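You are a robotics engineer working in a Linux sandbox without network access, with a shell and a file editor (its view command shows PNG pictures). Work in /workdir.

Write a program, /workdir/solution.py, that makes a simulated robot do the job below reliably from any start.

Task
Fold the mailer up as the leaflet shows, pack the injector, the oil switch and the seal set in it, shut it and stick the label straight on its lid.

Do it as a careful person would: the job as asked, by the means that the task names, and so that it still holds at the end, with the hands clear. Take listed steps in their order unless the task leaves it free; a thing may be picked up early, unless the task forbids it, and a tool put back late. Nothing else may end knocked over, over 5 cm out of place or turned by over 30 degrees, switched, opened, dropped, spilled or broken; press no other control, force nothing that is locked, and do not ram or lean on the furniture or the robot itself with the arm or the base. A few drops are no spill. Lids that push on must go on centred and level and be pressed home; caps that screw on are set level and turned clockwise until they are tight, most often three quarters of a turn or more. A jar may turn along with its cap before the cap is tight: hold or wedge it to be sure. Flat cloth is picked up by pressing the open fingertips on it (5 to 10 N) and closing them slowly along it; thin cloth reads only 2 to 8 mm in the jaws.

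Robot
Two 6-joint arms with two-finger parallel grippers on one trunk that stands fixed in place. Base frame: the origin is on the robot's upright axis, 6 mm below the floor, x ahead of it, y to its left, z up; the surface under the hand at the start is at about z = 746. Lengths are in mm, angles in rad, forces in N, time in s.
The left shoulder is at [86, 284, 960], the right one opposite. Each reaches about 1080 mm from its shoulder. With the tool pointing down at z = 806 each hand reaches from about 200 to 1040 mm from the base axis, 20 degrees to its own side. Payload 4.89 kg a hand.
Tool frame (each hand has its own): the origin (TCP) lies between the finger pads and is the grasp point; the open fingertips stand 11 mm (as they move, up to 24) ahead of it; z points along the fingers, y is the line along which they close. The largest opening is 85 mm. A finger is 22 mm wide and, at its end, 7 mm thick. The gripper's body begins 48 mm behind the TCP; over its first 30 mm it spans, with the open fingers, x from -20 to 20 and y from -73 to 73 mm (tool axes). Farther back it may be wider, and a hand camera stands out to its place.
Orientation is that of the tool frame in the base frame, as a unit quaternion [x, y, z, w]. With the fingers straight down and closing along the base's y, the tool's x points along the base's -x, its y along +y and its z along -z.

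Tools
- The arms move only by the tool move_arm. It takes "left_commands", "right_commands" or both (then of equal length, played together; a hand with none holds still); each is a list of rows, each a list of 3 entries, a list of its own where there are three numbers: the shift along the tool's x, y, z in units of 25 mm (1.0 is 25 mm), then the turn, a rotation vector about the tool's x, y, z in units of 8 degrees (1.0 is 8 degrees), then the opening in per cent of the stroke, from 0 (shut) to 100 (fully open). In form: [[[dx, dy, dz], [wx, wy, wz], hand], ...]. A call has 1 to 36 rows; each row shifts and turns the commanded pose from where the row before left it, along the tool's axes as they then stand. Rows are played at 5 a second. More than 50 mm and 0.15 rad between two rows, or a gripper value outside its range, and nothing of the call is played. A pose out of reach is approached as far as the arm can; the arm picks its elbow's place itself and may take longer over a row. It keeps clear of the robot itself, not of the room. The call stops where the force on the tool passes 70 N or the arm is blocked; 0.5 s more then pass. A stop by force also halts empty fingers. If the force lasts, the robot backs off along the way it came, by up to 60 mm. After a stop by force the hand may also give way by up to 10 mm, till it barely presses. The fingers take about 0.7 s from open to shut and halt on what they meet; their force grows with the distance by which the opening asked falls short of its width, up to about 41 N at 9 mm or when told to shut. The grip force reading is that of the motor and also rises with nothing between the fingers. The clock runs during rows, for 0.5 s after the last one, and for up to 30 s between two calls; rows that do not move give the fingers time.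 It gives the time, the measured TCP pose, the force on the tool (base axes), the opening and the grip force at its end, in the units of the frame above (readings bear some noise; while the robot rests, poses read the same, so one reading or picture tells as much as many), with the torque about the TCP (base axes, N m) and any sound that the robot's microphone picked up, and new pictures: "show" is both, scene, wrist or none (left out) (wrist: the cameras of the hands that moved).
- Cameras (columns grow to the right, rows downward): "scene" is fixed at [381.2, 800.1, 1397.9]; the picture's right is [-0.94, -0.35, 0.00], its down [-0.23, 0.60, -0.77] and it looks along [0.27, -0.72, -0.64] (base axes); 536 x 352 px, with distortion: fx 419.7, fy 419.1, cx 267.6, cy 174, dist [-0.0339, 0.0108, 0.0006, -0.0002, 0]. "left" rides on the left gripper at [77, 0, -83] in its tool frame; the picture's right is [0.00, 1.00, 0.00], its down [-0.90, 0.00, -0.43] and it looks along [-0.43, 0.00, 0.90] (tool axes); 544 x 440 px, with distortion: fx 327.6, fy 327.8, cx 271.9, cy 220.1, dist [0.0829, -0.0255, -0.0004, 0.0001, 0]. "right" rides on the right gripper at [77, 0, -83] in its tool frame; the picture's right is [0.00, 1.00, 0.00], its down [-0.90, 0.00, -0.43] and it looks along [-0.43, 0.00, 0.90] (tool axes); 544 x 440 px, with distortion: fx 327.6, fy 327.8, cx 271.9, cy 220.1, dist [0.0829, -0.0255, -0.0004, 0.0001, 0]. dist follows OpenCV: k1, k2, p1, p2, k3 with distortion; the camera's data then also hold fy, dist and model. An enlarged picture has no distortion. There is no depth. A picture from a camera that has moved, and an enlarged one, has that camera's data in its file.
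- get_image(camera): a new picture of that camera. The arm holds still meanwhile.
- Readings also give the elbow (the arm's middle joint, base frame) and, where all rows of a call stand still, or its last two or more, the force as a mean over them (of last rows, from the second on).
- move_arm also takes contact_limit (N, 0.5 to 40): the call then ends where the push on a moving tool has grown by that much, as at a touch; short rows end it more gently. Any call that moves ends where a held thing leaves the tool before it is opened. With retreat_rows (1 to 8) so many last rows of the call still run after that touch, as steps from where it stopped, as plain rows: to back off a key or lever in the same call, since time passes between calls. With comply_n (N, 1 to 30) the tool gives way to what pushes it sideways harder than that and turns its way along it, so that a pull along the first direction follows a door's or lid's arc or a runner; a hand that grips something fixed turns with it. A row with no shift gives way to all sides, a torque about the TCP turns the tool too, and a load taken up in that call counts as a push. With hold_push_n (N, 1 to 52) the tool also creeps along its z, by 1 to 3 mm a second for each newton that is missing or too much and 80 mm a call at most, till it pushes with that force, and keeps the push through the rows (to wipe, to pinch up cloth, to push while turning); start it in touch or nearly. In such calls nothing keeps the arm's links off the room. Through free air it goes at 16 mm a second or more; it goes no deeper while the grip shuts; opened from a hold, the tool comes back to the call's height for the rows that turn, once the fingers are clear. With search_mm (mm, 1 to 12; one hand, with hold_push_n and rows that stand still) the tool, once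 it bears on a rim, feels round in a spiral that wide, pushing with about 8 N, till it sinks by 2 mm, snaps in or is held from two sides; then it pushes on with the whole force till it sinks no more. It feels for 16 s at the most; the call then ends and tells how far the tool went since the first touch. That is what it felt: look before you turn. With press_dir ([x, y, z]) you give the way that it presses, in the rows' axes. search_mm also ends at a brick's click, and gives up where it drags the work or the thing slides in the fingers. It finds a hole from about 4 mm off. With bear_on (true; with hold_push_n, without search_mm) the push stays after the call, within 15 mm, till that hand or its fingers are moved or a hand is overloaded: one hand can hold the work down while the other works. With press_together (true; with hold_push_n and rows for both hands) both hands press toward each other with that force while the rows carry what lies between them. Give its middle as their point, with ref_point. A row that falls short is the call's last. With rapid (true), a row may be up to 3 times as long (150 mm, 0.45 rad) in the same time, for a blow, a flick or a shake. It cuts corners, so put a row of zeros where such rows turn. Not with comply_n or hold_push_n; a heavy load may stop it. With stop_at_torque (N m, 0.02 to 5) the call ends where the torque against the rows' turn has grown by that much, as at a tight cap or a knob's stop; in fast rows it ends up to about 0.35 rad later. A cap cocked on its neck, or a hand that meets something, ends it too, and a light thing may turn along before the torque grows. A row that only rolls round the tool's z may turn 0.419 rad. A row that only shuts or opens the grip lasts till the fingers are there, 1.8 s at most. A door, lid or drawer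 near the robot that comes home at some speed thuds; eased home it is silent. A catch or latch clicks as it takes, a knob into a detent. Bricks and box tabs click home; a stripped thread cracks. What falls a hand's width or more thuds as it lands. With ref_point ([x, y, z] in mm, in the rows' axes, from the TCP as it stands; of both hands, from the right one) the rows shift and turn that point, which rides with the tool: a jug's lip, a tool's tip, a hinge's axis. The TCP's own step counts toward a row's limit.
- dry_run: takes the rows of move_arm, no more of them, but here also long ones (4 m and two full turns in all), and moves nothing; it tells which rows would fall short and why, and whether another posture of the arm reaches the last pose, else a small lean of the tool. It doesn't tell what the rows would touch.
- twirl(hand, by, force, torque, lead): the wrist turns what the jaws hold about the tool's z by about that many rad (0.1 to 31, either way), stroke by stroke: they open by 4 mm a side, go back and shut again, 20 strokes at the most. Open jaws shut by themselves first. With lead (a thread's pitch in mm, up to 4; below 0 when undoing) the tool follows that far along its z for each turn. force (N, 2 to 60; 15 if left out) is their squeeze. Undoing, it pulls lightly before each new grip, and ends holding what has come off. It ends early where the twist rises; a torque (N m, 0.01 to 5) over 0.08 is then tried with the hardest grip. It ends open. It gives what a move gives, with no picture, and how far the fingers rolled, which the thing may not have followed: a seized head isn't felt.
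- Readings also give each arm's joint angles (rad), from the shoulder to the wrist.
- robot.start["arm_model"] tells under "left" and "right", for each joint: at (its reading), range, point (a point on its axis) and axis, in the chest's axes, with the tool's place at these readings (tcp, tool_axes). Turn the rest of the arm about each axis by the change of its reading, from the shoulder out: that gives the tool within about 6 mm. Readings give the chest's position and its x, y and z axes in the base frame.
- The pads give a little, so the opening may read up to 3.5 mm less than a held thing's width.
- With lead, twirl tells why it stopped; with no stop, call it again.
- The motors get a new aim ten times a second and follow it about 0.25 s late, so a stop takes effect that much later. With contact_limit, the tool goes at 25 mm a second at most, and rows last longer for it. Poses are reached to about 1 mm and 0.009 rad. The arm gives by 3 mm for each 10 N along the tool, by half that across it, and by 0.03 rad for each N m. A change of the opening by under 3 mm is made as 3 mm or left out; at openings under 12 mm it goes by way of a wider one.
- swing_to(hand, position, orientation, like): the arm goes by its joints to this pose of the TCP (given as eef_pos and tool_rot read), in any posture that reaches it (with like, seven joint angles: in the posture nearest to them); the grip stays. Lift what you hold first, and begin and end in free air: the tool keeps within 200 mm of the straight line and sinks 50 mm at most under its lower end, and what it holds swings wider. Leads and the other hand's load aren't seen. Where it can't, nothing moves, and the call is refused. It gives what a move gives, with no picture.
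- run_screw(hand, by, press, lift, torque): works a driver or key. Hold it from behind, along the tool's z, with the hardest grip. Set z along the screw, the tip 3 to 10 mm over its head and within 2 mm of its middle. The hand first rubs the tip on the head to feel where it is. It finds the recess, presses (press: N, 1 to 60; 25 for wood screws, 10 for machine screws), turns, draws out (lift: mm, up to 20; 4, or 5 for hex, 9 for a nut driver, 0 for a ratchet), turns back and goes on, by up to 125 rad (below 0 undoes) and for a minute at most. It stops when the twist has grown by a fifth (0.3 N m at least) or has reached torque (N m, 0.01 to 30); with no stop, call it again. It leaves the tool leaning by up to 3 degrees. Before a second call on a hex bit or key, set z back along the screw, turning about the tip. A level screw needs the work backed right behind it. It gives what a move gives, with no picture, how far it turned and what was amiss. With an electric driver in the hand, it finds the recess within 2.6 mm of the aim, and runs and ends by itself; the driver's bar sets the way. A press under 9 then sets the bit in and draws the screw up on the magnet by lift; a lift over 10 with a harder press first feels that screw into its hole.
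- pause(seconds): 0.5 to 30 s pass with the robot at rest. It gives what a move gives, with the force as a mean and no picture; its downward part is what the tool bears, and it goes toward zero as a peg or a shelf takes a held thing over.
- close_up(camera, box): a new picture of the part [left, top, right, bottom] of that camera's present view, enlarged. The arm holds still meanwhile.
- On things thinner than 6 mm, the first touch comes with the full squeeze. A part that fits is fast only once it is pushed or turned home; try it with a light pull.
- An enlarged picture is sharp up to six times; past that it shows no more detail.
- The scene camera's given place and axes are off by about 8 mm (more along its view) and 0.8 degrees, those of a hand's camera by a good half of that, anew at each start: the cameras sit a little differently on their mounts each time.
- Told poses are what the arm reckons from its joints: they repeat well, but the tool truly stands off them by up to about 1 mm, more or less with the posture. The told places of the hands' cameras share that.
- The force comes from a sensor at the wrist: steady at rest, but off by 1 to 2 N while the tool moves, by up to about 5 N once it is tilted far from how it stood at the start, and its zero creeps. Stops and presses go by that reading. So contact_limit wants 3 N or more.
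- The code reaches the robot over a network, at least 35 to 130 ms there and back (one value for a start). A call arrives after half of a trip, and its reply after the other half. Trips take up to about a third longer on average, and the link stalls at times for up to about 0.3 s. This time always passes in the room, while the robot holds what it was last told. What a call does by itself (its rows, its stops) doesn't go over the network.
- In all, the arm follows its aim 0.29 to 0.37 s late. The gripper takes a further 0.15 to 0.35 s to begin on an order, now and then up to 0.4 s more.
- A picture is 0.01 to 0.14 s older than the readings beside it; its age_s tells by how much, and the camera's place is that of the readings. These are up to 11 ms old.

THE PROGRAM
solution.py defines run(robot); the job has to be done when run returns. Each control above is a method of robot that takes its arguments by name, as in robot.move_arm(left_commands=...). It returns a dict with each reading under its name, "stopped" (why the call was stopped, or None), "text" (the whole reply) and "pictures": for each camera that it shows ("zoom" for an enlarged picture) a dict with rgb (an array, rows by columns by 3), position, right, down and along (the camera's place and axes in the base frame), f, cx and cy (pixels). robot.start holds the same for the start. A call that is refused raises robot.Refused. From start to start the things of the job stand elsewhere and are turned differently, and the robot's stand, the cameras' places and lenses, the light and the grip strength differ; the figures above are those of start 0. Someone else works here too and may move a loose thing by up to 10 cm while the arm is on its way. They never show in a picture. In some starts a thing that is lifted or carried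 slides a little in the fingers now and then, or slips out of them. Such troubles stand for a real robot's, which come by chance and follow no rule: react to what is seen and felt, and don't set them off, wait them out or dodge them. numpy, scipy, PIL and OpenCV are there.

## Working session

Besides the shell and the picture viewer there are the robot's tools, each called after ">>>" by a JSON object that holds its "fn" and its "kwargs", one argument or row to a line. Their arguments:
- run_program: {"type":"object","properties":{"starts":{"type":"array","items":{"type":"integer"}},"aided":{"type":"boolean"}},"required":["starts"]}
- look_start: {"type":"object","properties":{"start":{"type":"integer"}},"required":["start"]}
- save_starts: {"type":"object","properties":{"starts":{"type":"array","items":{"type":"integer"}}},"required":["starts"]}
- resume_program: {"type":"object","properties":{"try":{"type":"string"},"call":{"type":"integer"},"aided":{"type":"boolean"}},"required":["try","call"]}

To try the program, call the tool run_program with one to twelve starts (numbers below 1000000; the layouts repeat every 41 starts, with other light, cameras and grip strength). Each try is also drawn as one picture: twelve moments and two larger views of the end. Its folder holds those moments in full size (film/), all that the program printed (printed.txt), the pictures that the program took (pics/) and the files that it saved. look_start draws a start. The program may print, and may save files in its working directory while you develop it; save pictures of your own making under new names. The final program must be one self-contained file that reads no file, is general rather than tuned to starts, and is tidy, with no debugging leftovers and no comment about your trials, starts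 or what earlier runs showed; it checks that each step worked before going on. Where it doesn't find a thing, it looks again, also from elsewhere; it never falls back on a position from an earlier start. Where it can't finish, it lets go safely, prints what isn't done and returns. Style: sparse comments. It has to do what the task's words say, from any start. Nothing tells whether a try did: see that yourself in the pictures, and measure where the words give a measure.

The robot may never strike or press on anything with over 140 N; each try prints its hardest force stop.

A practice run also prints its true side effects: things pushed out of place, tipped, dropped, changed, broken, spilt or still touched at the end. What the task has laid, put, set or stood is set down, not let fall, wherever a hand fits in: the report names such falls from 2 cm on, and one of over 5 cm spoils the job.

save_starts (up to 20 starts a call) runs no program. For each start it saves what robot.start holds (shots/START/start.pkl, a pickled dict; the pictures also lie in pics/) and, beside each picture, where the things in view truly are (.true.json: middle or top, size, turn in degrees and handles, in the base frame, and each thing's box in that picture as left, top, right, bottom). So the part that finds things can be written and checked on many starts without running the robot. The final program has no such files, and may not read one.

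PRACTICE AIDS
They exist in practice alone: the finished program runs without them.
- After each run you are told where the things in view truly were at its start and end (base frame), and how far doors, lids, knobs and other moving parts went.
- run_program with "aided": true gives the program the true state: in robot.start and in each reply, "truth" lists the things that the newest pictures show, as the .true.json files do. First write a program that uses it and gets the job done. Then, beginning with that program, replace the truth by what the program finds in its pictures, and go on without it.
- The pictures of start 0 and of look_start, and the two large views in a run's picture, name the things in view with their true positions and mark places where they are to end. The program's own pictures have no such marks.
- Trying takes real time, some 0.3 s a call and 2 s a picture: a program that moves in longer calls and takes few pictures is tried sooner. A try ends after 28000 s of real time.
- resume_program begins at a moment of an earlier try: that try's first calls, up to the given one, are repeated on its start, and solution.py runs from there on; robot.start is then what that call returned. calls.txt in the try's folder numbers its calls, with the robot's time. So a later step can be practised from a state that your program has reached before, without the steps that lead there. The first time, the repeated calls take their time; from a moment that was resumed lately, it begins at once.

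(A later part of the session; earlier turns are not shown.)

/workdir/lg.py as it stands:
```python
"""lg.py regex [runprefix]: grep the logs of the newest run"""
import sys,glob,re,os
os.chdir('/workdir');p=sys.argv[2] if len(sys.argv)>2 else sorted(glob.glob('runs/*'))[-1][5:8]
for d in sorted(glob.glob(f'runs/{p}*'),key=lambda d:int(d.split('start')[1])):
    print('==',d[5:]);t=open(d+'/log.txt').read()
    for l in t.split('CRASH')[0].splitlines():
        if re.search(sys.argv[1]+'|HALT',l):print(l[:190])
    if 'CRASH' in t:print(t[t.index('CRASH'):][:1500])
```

>>> {"fn": "run_program", "kwargs": {
  "starts": [3,18,23],
  "aided": true
}}

```text
start 3: the program ran to its end; ended at 61 s after 44 calls; force stops 0; side effects: none; picture: runs/028_start3/film.png
truly, at the start (base frame, mm): mailer middle [613.0, -18.0, 733.0], turned -107.0 degrees; injector middle [785.0, 256.0, 743.0], turned 30.0 degrees; mailer inside top [617.0, -19.0, 735.0], turned -107.0 degrees; oil switch middle [559.0, 213.0, 748.0], turned -14.0 degrees; seal set middle [574.0, 391.0, 743.0], turned -157.0 degrees; label middle [824.0, -319.0, 807.0], turned -78.0 degrees; mailer right outer wall middle [573.0, -145.0, 733.0], turned to 0.0 degrees (shut 90.0, open 0.0); mailer right wall top middle [563.0, -178.0, 733.0], turned to 0.0 degrees (shut 90.0, open 0.0); mailer right back ear middle [662.0, -166.0, 733.0], turned to 0.0 degrees (shut 90.0, open 0.0); mailer right inner wall middle [553.0, -210.0, 733.0], turned to 0.0 degrees (shut 90.0, open 0.0); mailer right front ear middle [489.0, -112.0, 733.0], turned to -0.0 degrees (shut 90.0, open 0.0); mailer back wall middle [701.0, -45.0, 733.0], turned to -0.0 degrees (shut 90.0, open 0.0); mailer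 front wall middle [526.0, 10.0, 733.0], turned to 0.0 degrees (shut 90.0, open 0.0); mailer left inner wall middle [673.0, 174.0, 733.0], turned to 0.0 degrees (shut 90.0, open 0.0); mailer left front ear middle [565.0, 131.0, 733.0], turned to -0.0 degrees (shut 90.0, open 0.0); mailer right lid wing middle [754.0, -182.0, 733.0], turned to 0.0 degrees (shut 90.0, open 0.0)
truly, at the end (base frame, mm): mailer middle [491.0, 75.0, 733.0], turned -91.0 degrees; injector middle [785.0, 256.0, 743.0], turned 30.0 degrees; mailer inside top [495.0, 75.0, 735.0], turned -91.0 degrees; oil switch middle [686.0, 325.0, 748.0], turned -14.0 degrees; seal set middle [574.0, 391.0, 743.0], turned -157.0 degrees; label middle [824.0, -319.0, 807.0], turned -78.0 degrees; mailer right back ear middle [579.0, -54.0, 733.0], turned to 0.0 degrees (shut 90.0, open 0.0); mailer left back ear middle [584.0, 201.0, 733.0], turned to 0.0 degrees (shut 90.0, open 0.0); mailer left outer wall middle [494.0, 209.0, 733.0], turned to 0.0 degrees (shut 90.0, open 0.0); mailer left wall top middle [494.0, 243.0, 733.0], turned to 0.0 degrees (shut 90.0, open 0.0); mailer right outer wall middle [488.0, -59.0, 733.0], turned to 0.0 degrees (shut 90.0, open 0.0); mailer right wall top middle [487.0, -93.0, 733.0], turned to 0.0 degrees (shut 90.0, open 0.0); mailer left inner wall middle [495.0, 276.0, 733.0], turned to 0.0 degrees (shut 90.0, open 0.0); mailer right inner wall middle [487.0, -126.0, 733.0], turned to 0.0 degrees (shut 90.0, open 0.0); mailer right lid wing middle [672.0, -43.0, 733.0], turned to 0.0 degrees (shut 90.0, open 0.0); mailer left lid wing middle [677.0, 186.0, 733.0], turned to 0.0 degrees (shut 90.0, open 0.0)
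truly, parts that move: mailer right outer wall turns from 90 (shut) to 0 (open) degrees: 0 at the start, 0 to 0 on the way, 0 at the end; mailer right wall top turns from 90 (shut) to 0 (open) degrees: 0 at the start, 0 to 0 on the way, 0 at the end; mailer right back ear turns from 90 (shut) to 0 (open) degrees: 0 at the start, 0 to 0 on the way, 0 at the end; mailer right inner wall turns from 90 (shut) to 0 (open) degrees: 0 at the start, 0 to 0 on the way, 0 at the end; mailer right front ear turns from 90 (shut) to 0 (open) degrees: -0 at the start, -0 to -0 on the way, 0 at the end; mailer back wall turns from 90 (shut) to 0 (open) degrees: -0 at the start, -0 to -0 on the way, -0 at the end; mailer front wall turns from 90 (shut) to 0 (open) degrees: 0 at the start, 0 to 0 on the way, 0 at the end; mailer left inner wall turns from 90 (shut) to 0 (open) degrees: 0 at the start, 0 to 0 on the way, 0 at the end

start 18: the program ran to its end; ended at 160 s after 109 calls; force stops 0; side effects: none; picture: runs/028_start18/film.png
truly, at the start (base frame, mm): mailer middle [848.0, -88.0, 747.0], turned 93.0 degrees; injector middle [763.0, 232.0, 757.0], turned -153.0 degrees; mailer inside top [844.0, -88.0, 749.0], turned 93.0 degrees; oil switch middle [640.0, 178.0, 762.0], turned -64.0 degrees; seal set middle [710.0, 345.0, 757.0], turned 47.0 degrees; label middle [932.0, -395.0, 821.0], turned -81.0 degrees; mailer left lid wing middle [671.0, -213.0, 747.0], turned to 0.0 degrees (shut 90.0, open 0.0); mailer tuck flap middle [579.0, -104.0, 747.0], turned to -0.0 degrees (shut 90.0, open 0.0); mailer left back ear middle [765.0, -220.0, 747.0], turned to 0.0 degrees (shut 90.0, open 0.0); mailer lid middle [666.0, -99.0, 747.0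], turned to -0.0 degrees (shut 90.0, open 0.0); mailer back wall middle [756.0, -93.0, 747.0], turned to -0.0 degrees (shut 90.0, open 0.0); mailer left wall top middle [858.0, -255.0, 747.0], turned to 0.0 degrees (shut 90.0, open 0.0); mailer left inner wall middle [860.0, -289.0, 747.0], turned to 0.0 degrees (shut 90.0, open 0.0); mailer left outer wall middle [856.0, -222.0, 747.0], turned to 0.0 degrees (shut 90.0, open 0.0); mailer right lid wing middle [658.0, 15.0, 747.0], turned to 0.0 degrees (shut 90.0, open 0.0); mailer right back ear middle [750.0, 34.0, 747.0], turned to 0.0 degrees (shut 90.0, open 0.0)
truly, at the end (base frame, mm): mailer middle [594.0, 0.0, 747.0], turned -92.0 degrees; injector middle [850.0, 325.0, 757.0], turned -151.0 degrees; mailer inside top [598.0, 0.0, 749.0], turned -92.0 degrees; oil switch middle [674.0, 463.0, 762.0], turned -64.0 degrees; seal set middle [710.0, 345.0, 757.0], turned 47.0 degrees; label middle [932.0, -395.0, 821.0], turned -81.0 degrees; mailer left back ear middle [689.0, 125.0, 747.0], turned to 0.1 degrees (shut 90.0, open 0.0); mailer right back ear middle [681.0, -130.0, 747.0], turned to 0.0 degrees (shut 90.0, open 0.0); mailer left outer wall middle [598.0, 134.0, 747.0], turned to 0.0 degrees (shut 90.0, open 0.0); mailer left wall top middle [599.0, 168.0, 747.0], turned to 0.0 degrees (shut 90.0, open 0.0); mailer right wall top middle [589.0, -167.0, 747.0], turned to 0.0 degrees (shut 90.0, open 0.0); mailer right outer wall middle [590.0, -133.0, 747.0], turned to 0.0 degrees (shut 90.0, open 0.0); mailer left inner wall middle [600.0, 202.0, 747.0], turned to 0.0 degrees (shut 90.0, open 0.0); mailer right inner wall middle [588.0, -201.0, 747.0], turned to 0.0 degrees (shut 90.0, open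 0.0); mailer right lid wing middle [774.0, -120.0, 747.0], turned to 0.1 degrees (shut 90.0, open 0.0); mailer left lid wing middle [781.0, 109.0, 747.0], turned to 0.2 degrees (shut 90.0, open 0.0)
truly, parts that move: mailer left lid wing turns from 90 (shut) to 0 (open) degrees: 0 at the start, 0 to 0.2 on the way, 0.2 at the end; mailer tuck flap turns from 90 (shut) to 0 (open) degrees: -0 at the start, -0 to -0 on the way, 0 at the end; mailer left back ear turns from 90 (shut) to 0 (open) degrees: 0 at the start, 0 to 0.1 on the way, 0.1 at the end; mailer lid turns from 90 (shut) to 0 (open) degrees: -0 at the start, -0 to -0 on the way, 0 at the end; mailer back wall turns from 90 (shut) to 0 (open) degrees: -0 at the start, -0.1 to -0 on the way, -0 at the end; mailer left wall top turns from 90 (shut) to 0 (open) degrees: 0 at the start, 0 to 0 on the way, 0 at the end; mailer left inner wall turns from 90 (shut) to 0 (open) degrees: 0 at the start, 0 to 0 on the way, 0 at the end; mailer left outer wall turns from 90 (shut) to 0 (open) degrees: 0 at the start, 0 to 0.1 on the way, 0 at the end

start 23: the program ran to its end; ended at 78 s after 53 calls; force stops 0; side effects: none; picture: runs/028_start23/film.png
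truly, at the start (base frame, mm): mailer middle [700.0, -165.0, 745.0], turned -77.0 degrees; injector middle [893.0, 316.0, 754.0], turned -51.0 degrees; mailer inside top [704.0, -164.0, 746.0], turned -77.0 degrees; oil switch middle [945.0, 71.0, 759.0], turned -107.0 degrees; seal set middle [679.0, 297.0, 754.0], turned 21.0 degrees; label middle [863.0, -501.0, 818.0], turned -65.0 degrees; mailer right front ear middle [641.0, -309.0, 745.0], turned to -0.0 degrees (shut 90.0, open 0.0); mailer right outer wall middle [731.0, -295.0, 745.0], turned to 0.0 degrees (shut 90.0, open 0.0); mailer right wall top middle [738.0, -328.0, 745.0], turned to 0.0 degrees (shut 90.0, open 0.0); mailer right inner wall middle [746.0, -361.0, 745.0], turned to 0.0 degrees (shut 90.0, open 0.0); mailer front wall middle [611.0, -186.0, 745.0], turned to 0.0 degrees (shut 90.0, open 0.0); mailer right back ear middle [817.0, -268.0, 745.0], turned to 0.0 degrees (shut 90.0, open 0.0); mailer back wall middle [790.0, -144.0, 745.0], turned to -0.0 degrees (shut 90.0, open 0.0); mailer left front ear middle [583.0, -61.0, 745.0], turned to -0.0 degrees (shut 90.0, open 0.0); mailer left inner wall middle [654.0, 31.0, 745.0], turned to 0.0 degrees (shut 90.0, open 0.0); mailer right lid wing middle [905.0, -235.0, 745.0], turned to 0.0 degrees (shut 90.0, open 0.0)
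truly, at the end (base frame, mm): mailer middle [592.0, -1.0, 745.0], turned -94.0 degrees; injector middle [893.0, 316.0, 754.0], turned -51.0 degrees; mailer inside top [596.0, -2.0, 747.0], turned -94.0 degrees; oil switch middle [789.0, 407.0, 759.0], turned -107.0 degrees; seal set middle [684.0, 338.0, 754.0], turned 21.0 degrees; label middle [863.0, -501.0, 818.0], turned -65.0 degrees; mailer right back ear middle [675.0, -134.0, 745.0], turned to 0.0 degrees (shut 90.0, open 0.0); mailer left back ear middle [691.0, 120.0, 745.0], turned to 0.1 degrees (shut 90.0, open 0.0); mailer left outer wall middle [601.0, 132.0, 745.0], turned to -0.0 degrees (shut 90.0, open 0.0); mailer left wall top middle [603.0, 166.0, 745.0], turned to 0.1 degrees (shut 90.0, open 0.0); mailer left inner wall middle [605.0, 199.0, 745.0], turned to 0.0 degrees (shut 90.0, open 0.0); mailer right outer wall middle [584.0, -135.0, 745.0], turned to 0.0 degrees (shut 90.0, open 0.0); mailer right wall top middle [582.0, -169.0, 745.0], turned to -0.0 degrees (shut 90.0, open 0.0); mailer right inner wall middle [580.0, -202.0, 745.0], turned to 0.0 degrees (shut 90.0, open 0.0); mailer right lid wing middle [769.0, -127.0, 745.0], turned to 0.0 degrees (shut 90.0, open 0.0); mailer left lid wing middle [783.0, 102.0, 745.0], turned to 0.0 degrees (shut 90.0, open 0.0)
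truly, parts that move: mailer right front ear turns from 90 (shut) to 0 (open) degrees: -0 at the start, -0 to -0 on the way, 0 at the end; mailer right outer wall turns from 90 (shut) to 0 (open) degrees: 0 at the start, 0 to 0 on the way, 0 at the end; mailer right wall top turns from 90 (shut) to 0 (open) degrees: 0 at the start, 0 to 0 on the way, -0 at the end; mailer right inner wall turns from 90 (shut) to 0 (open) degrees: 0 at the start, 0 to 0 on the way, 0 at the end; mailer front wall turns from 90 (shut) to 0 (open) degrees: 0 at the start, 0 to 0 on the way, -0 at the end; mailer right back ear turns from 90 (shut) to 0 (open) degrees: 0 at the start, 0 to 0 on the way, 0 at the end; mailer back wall turns from 90 (shut) to 0 (open) degrees: -0 at the start, -0 to -0 on the way, -0 at the end; mailer left front ear turns from 90 (shut) to 0 (open) degrees: -0 at the start, -0 to -0 on the way, 0 at the end
```

```bash
cd /workdir; python3 lg.py '^[^t]|stop|heard'
```

```text
== 028_start3
STAGE survey 0 t=0
carton injector [  1.8 784.1 256.9  31. ]
carton seal set [  1.8 572.7 390.5  22.9]
carton oil switch [  1.3 558.5 212.  165.6]
SEE survey edge 468 -91.3 err 0.2,0.4,0.6 0.4d t0 | 
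STAGE place_blank 18 t=25
off [ 89.6 125.    0. ] -16.1
carton oil switch [  1.3 558.4 213.1 166. ]
pick oil switch [-0.6 -0.1 17.1] 0.0
grip 35.6 5.9
support 0.99
SEE blank err 0.0,0.8,0.6 0.2d t0 | 
off [ 6.3 16.7  0. ] 0.0
support 1.00
SEE blank err 0.4,0.9,0.6 0.2d t0 | 
off [-0.8  0.5  0. ] 0.0
DONE 41 t=60
SEE end err 0.4,0.9,0.6 0.2d t0 | 
== 028_start18
STAGE survey 0 t=0
carton injector [  1.7 763.3 231.8  27.9]
carton seal set [  1.8 710.  344.2  48.8]
carton oil switch [  1.9 639.9 177.5 115.2]
SEE survey edge 573 -91.4 err 0.4,-0.1,0.2 -0.4d t0 | 
STAGE place_blank 18 t=25
off [ 81.5 257.    0. ] -175.2
carton injector [  1.1 763.3 232.2  27.4]
pick injector [-0.3 -0.  11.7] -0.4
grip 45.6 7.0
t=35.3 | l 383,4,22 e 0,0,0 F 1,0,1 g 42.8 stopped in row 6 (left hand): the held thing left the tool; the commanded pose is now the measured one
t=37.1 | l 382,4,22 e 0,0,0 F 0,1,4 g 43.2 stopped in row 2 (left hand): the force on the tool changed by as much as was asked; the commanded pose now li
carton oil switch [  1.2 640.2 177.4 116.1]
pick oil switch [ 0.6 -0.  16.7] -0.1
grip 35.5 6.3
support 0.99
SEE blank err 0.0,-0.1,0.2 0.1d t0 | 
off [  9.7 197.3   0. ] -125.7
support 0.15
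SEE blank err -0.2,-0.9,0.2 -0.1d t0 | 
off [-36.2 142.9   0. ] -90.5
support 0.14
SEE blank err -0.8,-0.4,0.2 -0.2d t0 | 
off [-46.6 110.3   0. ] -70.4
support 0.10
SEE blank err -0.4,-0.8,0.2 -0.3d t0 | 
off [-44.7  76.1   0. ] -50.3
carton injector [  1.  821.1 290.1  28.5]
pick injector [-0.1 -0.1 11.7] -0.5
grip 46.0 6.6
support 1.00
SEE blank err -0.3,0.0,0.2 -0.2d t0 | 
off [-16.6  13.5   0. ] -10.4
support 1.00
SEE blank err 0.1,-0.4,0.2 -0.3d t0 | 
off [-0.7  1.3  0. ] -0.3
DONE 106 t=160
SEE end err 0.1,-0.4,0.2 -0.3d t0 | 
== 028_start23
STAGE survey 0 t=0
carton injector [  1.8 894.3 316.8 128.6]
carton seal set [  2.5 679.4 298.   23.8]
carton oil switch [  2.2 947.   70.8  74.3]
SEE survey edge 573 -93.6 err 0.5,-1.2,0.2 -0.1d t0 | 
STAGE place_blank 18 t=25
off [155.6 118.1   0. ] 16.7
carton seal set [  1.3 678.8 298.5  21.5]
pick seal set [-0.3 -1.5 10.7] -0.5
grip 44.4 8.3
carton oil switch [  1.2 945.9  71.4  73. ]
pick oil switch [-0.7  0.8 15.7] -0.0
grip 39.1 24.5
t=52.2 | l -536,219,21 e 0,0,0 F 0,-1,1 g 38.4 stopped in row 3 (left hand): the force on the tool changed by as much as was asked; the commanded pose now li
support 1.00
SEE blank err 0.9,-0.7,0.2 -0.3d t0 | 
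off [17.7 13.9  0. ] 2.9
support 1.00
SEE blank err 0.3,-1.1,0.2 -0.5d t0 | 
off [-0.8  0.1  0. ] 0.1
DONE 50 t=78
SEE end err 0.3,-1.1,0.2 -0.5d t0 | 
```

```bash
cd /workdir && awk '/off \[  9.7/,/off \[-46/' runs/028_start18/log.txt | grep -E "F [-0-9]+,[-0-9]+,[0-9]{2}|F [-0-9]+,[-0-9]+,[5-9]" | cut -c1-150; echo; for s in 3 23; do grep -E "F [-0-9]+,[-0-9]+,[0-9]{2}" runs/028_start$s/log.txt | cut -c1-150; done; grep -A6 "pick injector" runs/028_start18/log.txt | head -7 | cut -c1-100
```

```text
t=73.4 | r -8,149,3 e 0,0,6 F 1,2,11 g 0.0 | l 10,-50,3 e 2,-1,6 F 5,1,14 g 0.0
t=77.5 | r -29,96,3 e -1,1,6 F -1,7,12 g 0.0 | l 161,29,3 e 0,-4,6 F -2,-7,15 g 0.0
t=93.0 | r 37,142,3 e 0,0,6 F 2,2,11 g 0.0 | l -35,-44,3 e 1,-2,6 F 5,-2,15 g 0.0
t=96.3 | r 3,131,3 e 0,2,6 F 4,6,11 g 0.0 | l 94,-48,3 e -1,-3,6 F -6,-3,13 g 0.0

t=18.6 | r 102,83,3 e 1,0,5 F 2,-3,12 g 0.0 | l -89,23,4 e 0,-1,6 F -1,-3,13 g 0.0
t=43.6 | r 99,66,3 e 1,0,6 F 1,-2,14 g 0.0 | l -98,33,3 e 0,-1,6 F 0,-2,12 g 0.0
t=47.1 | r 23,-55,3 e 1,3,6 F 5,5,14 g 0.0 | l -156,-143,3 e 0,1,6 F 1,5,12 g 0.0
t=55.0 | r 100,52,3 e 0,0,6 F 2,-3,15 g 0.0 | l -100,47,3 e -1,-1,6 F -1,-3,13 g 0.0
t=56.5 | r 92,34,3 e 0,3,6 F 4,5,12 g 0.0 | l -108,29,3 e 0,2,6 F 2,4,13 g 0.0
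t=18.6 | r 96,27,3 e 0,-1,5 F -1,-3,10 g 0.0 | l -98,72,4 e 0,-1,6 F -2,-3,11 g 0.0
t=60.6 | r 99,41,3 e 0,0,6 F -1,-3,10 g 0.0 | l -99,58,4 e 0,0,7 F -3,-4,14 g 0.0
t=64.5 | r -79,-57,2 e 1,2,5 F 4,1,11 g 0.0 | l -263,16,3 e 3,1,6 F 5,1,13 g 0.0
t=72.3 | r 99,54,3 e 0,0,6 F 0,-4,12 g 0.0 | l -99,46,3 e 0,0,6 F -1,-4,13 g 0.0
t=73.8 | r 82,35,3 e 1,3,6 F 4,3,12 g 0.0 | l -117,38,3 e 2,1,6 F 5,1,13 g 0.0
pick injector [-0.3 -0.  11.7] -0.4
t=29.0 | l 326,66,34 e 1,1,0 F 0,0,0 g 68.8
t=30.9 | l 326,66,8 e 1,1,0 F 0,0,0 g 68.8
t=32.6 | l 326,66,8 e 1,1,0 F 0,0,0 g 45.6
grip 45.6 7.0
t=35.3 | l 383,4,22 e 0,0,0 F 1,0,1 g 42.8 stopped in row 6 (left hand): the held thing left the too
t=36.2 | l 382,4,21 e -1,-1,5 F 0,0,11 g 43.9
```

```bash
cd /workdir && ls && wc -l dev/*.py old/*.py && cat dev/lib.py
```

```text
__pycache__
dev
hm.sh
layouts.pkl
lg.py
lg.sh
mk.py
mk.sh
model.py
mont.py
off.py
old
ortho0.py
ortho1.py
pics
runs
shots
solution.py
start0
stubs.py
vt.py
zm.sh
   74 dev/dbg.py
   73 dev/geom.py
  138 dev/lib.py
    3 dev/main.py
  292 dev/place.py
  335 dev/see.py
  178 old/f1.py
 1093 total
import re
import numpy as np
import cv2
from scipy.ndimage import maximum_filter1d
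from scipy.optimize import least_squares
from scipy.spatial.transform import Rotation as Rot

UP = np.array([0.0, 0.0, 1.0])
HAND = {1: 'right', -1: 'left'}


def vec(*a):
    return np.array(a, float)


def unit(a):
    a = np.asarray(a, float)
    return a / np.linalg.norm(a)


def turn(axis, deg):
    return cv2.Rodrigues(np.eye(3)['xyz'.index(axis)] * np.radians(deg))[0]


def sind(a):
    return np.sin(np.radians(a))


def cosd(a):
    return np.cos(np.radians(a))


def wrap(a, period=360.0):
    return (a + period / 2) % period - period / 2


def aim(z, x):
    """Tool axes with the fingers along z and the camera on the side of x."""
    z = unit(z)
    y = unit(np.cross(z, x))
    return np.column_stack([np.cross(y, z), y, z])


DOWN = aim(-UP, (-1, 0, 0))


def tip_length(gap):
    """How far the fingertips stand ahead of the TCP at this opening."""
    return np.sqrt(57.5 ** 2 - (gap / 2 - 5.5) ** 2) - 33.0


class Halt(Exception):
    pass


class Pose:
    """Point midway between the fingertips, tool axes and opening in mm."""

    def __init__(self, tip, R, gap):
        self.tip, self.R, self.gap = np.asarray(tip, float), R, float(gap)

    @property
    def tcp(self):
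        return self.tip - self.R[:, 2] * tip_length(self.gap)

    def moved(self, d=(0, 0, 0), gap=None):
        return Pose(self.tip + np.asarray(d, float), self.R, self.gap if gap is None else gap)


def between(a, b, t):
    rv = Rot.from_matrix(a.R.T @ b.R).as_rotvec()
    return Pose(a.tip + t * (b.tip - a.tip), a.R @ Rot.from_rotvec(t * rv).as_matrix(), a.gap + t * (b.gap - a.gap))


class Frame:
    def __init__(self, origin, yaw):
        self.o, self.yaw, self.R = np.asarray(origin, float), yaw, turn('z', yaw)

    def point(self, *p):
        return self.o + self.R @ np.array(p, float).ravel()

    def local(self, p):
        return (np.asarray(p) - self.o) @ self.R

    def pose(self, tip, R, gap=0.0):
        return Pose(self.point(tip), self.R @ R, gap)


class Rig:
    def __init__(self, robot):
        self.robot, self.last = robot, robot.start
        self.at = {h: self.measured(h, min(85.0, self.width(h))) for h in HAND.values()}
        self.clicks = 0

    def measured(self, h, gap=None):
        gap = self.at[h].gap if gap is None else gap
        R = Rot.from_quat(self.last[h + '_tool_rot']).as_matrix()
        return Pose(np.array(self.last[h + '_eef_pos']) + R[:, 2] * tip_length(gap), R, gap)

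    def force(self, h):
        return np.array(self.last[h + '_ft_force'])

    def width(self, h):
        return self.last[h + '_grip_width']

    def move(self, paths, speed=170.0, rest=0, **options):
        """Play way points for one hand or both, then rows at rest. Tells whether a touch ended the move."""
        paths = {h: [p] if isinstance(p, Pose) else list(p) for h, p in paths.items()}
        track = {h: [self.at[h]] for h in paths}
        for k in range(max(len(p) for p in paths.values())):
            legs = {h: (track[h][-1], p[min(k, len(p) - 1)]) for h, p in paths.items()}
            n = max(max(np.linalg.norm(b.tip - a.tip) / min(speed / 5, 42), abs(b.gap - a.gap) / 30,
                        Rot.from_matrix(a.R.T @ b.R).magnitude() / 0.14) for a, b in legs.values())
            n = max(1, int(np.ceil(n - 1e-6)))
            for h, (a, b) in legs.items():
                track[h] += [between(a, b, (i + 1) / n) for i in range(n)]
        track = {h: t[1:] + [t[-1]] * rest for h, t in track.items()}
        rows = {h + '_commands': [[(a.R.T @ (b.tcp - a.tcp) / 25).tolist(),
                                   (Rot.from_matrix(a.R.T @ b.R).as_rotvec(degrees=True) / 8).tolist(),
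                                   float(np.clip(b.gap / 0.85, 0, 100))] for a, b in zip([self.at[h]] + t, t[:36])]
                for h, t in track.items()}
        self.last = self.robot.move_arm(**rows, **options)
        text, total = self.last['text'], len(next(iter(track.values())))
        self.clicks += sum(line.count('click') for line in text.splitlines() if line.startswith('heard'))
        short = 'out of reach' in text
        cut = re.search(r'row (\d+)', text) if short or self.last['stopped'] else None
        played = min(total, int(cut.group(1)) if cut else 36)
        for h, t in track.items():
            self.at[h] = self.measured(h, t[played - 1].gap) if short or self.last['stopped'] else t[played - 1]
        log(self, paths)  # DEBUG
        if 'as much as was asked' in text:
            return True
        if short:
            raise Halt('a pose is out of reach')
        if self.last['stopped'] and 'left the tool' not in text:
            raise Halt('the arm was stopped: %s' % self.last['stopped'])
        ahead = {h: t[played - bool(cut):] for h, t in track.items()}
        return bool(played < total or cut) and self.move(ahead, speed, **options)
```

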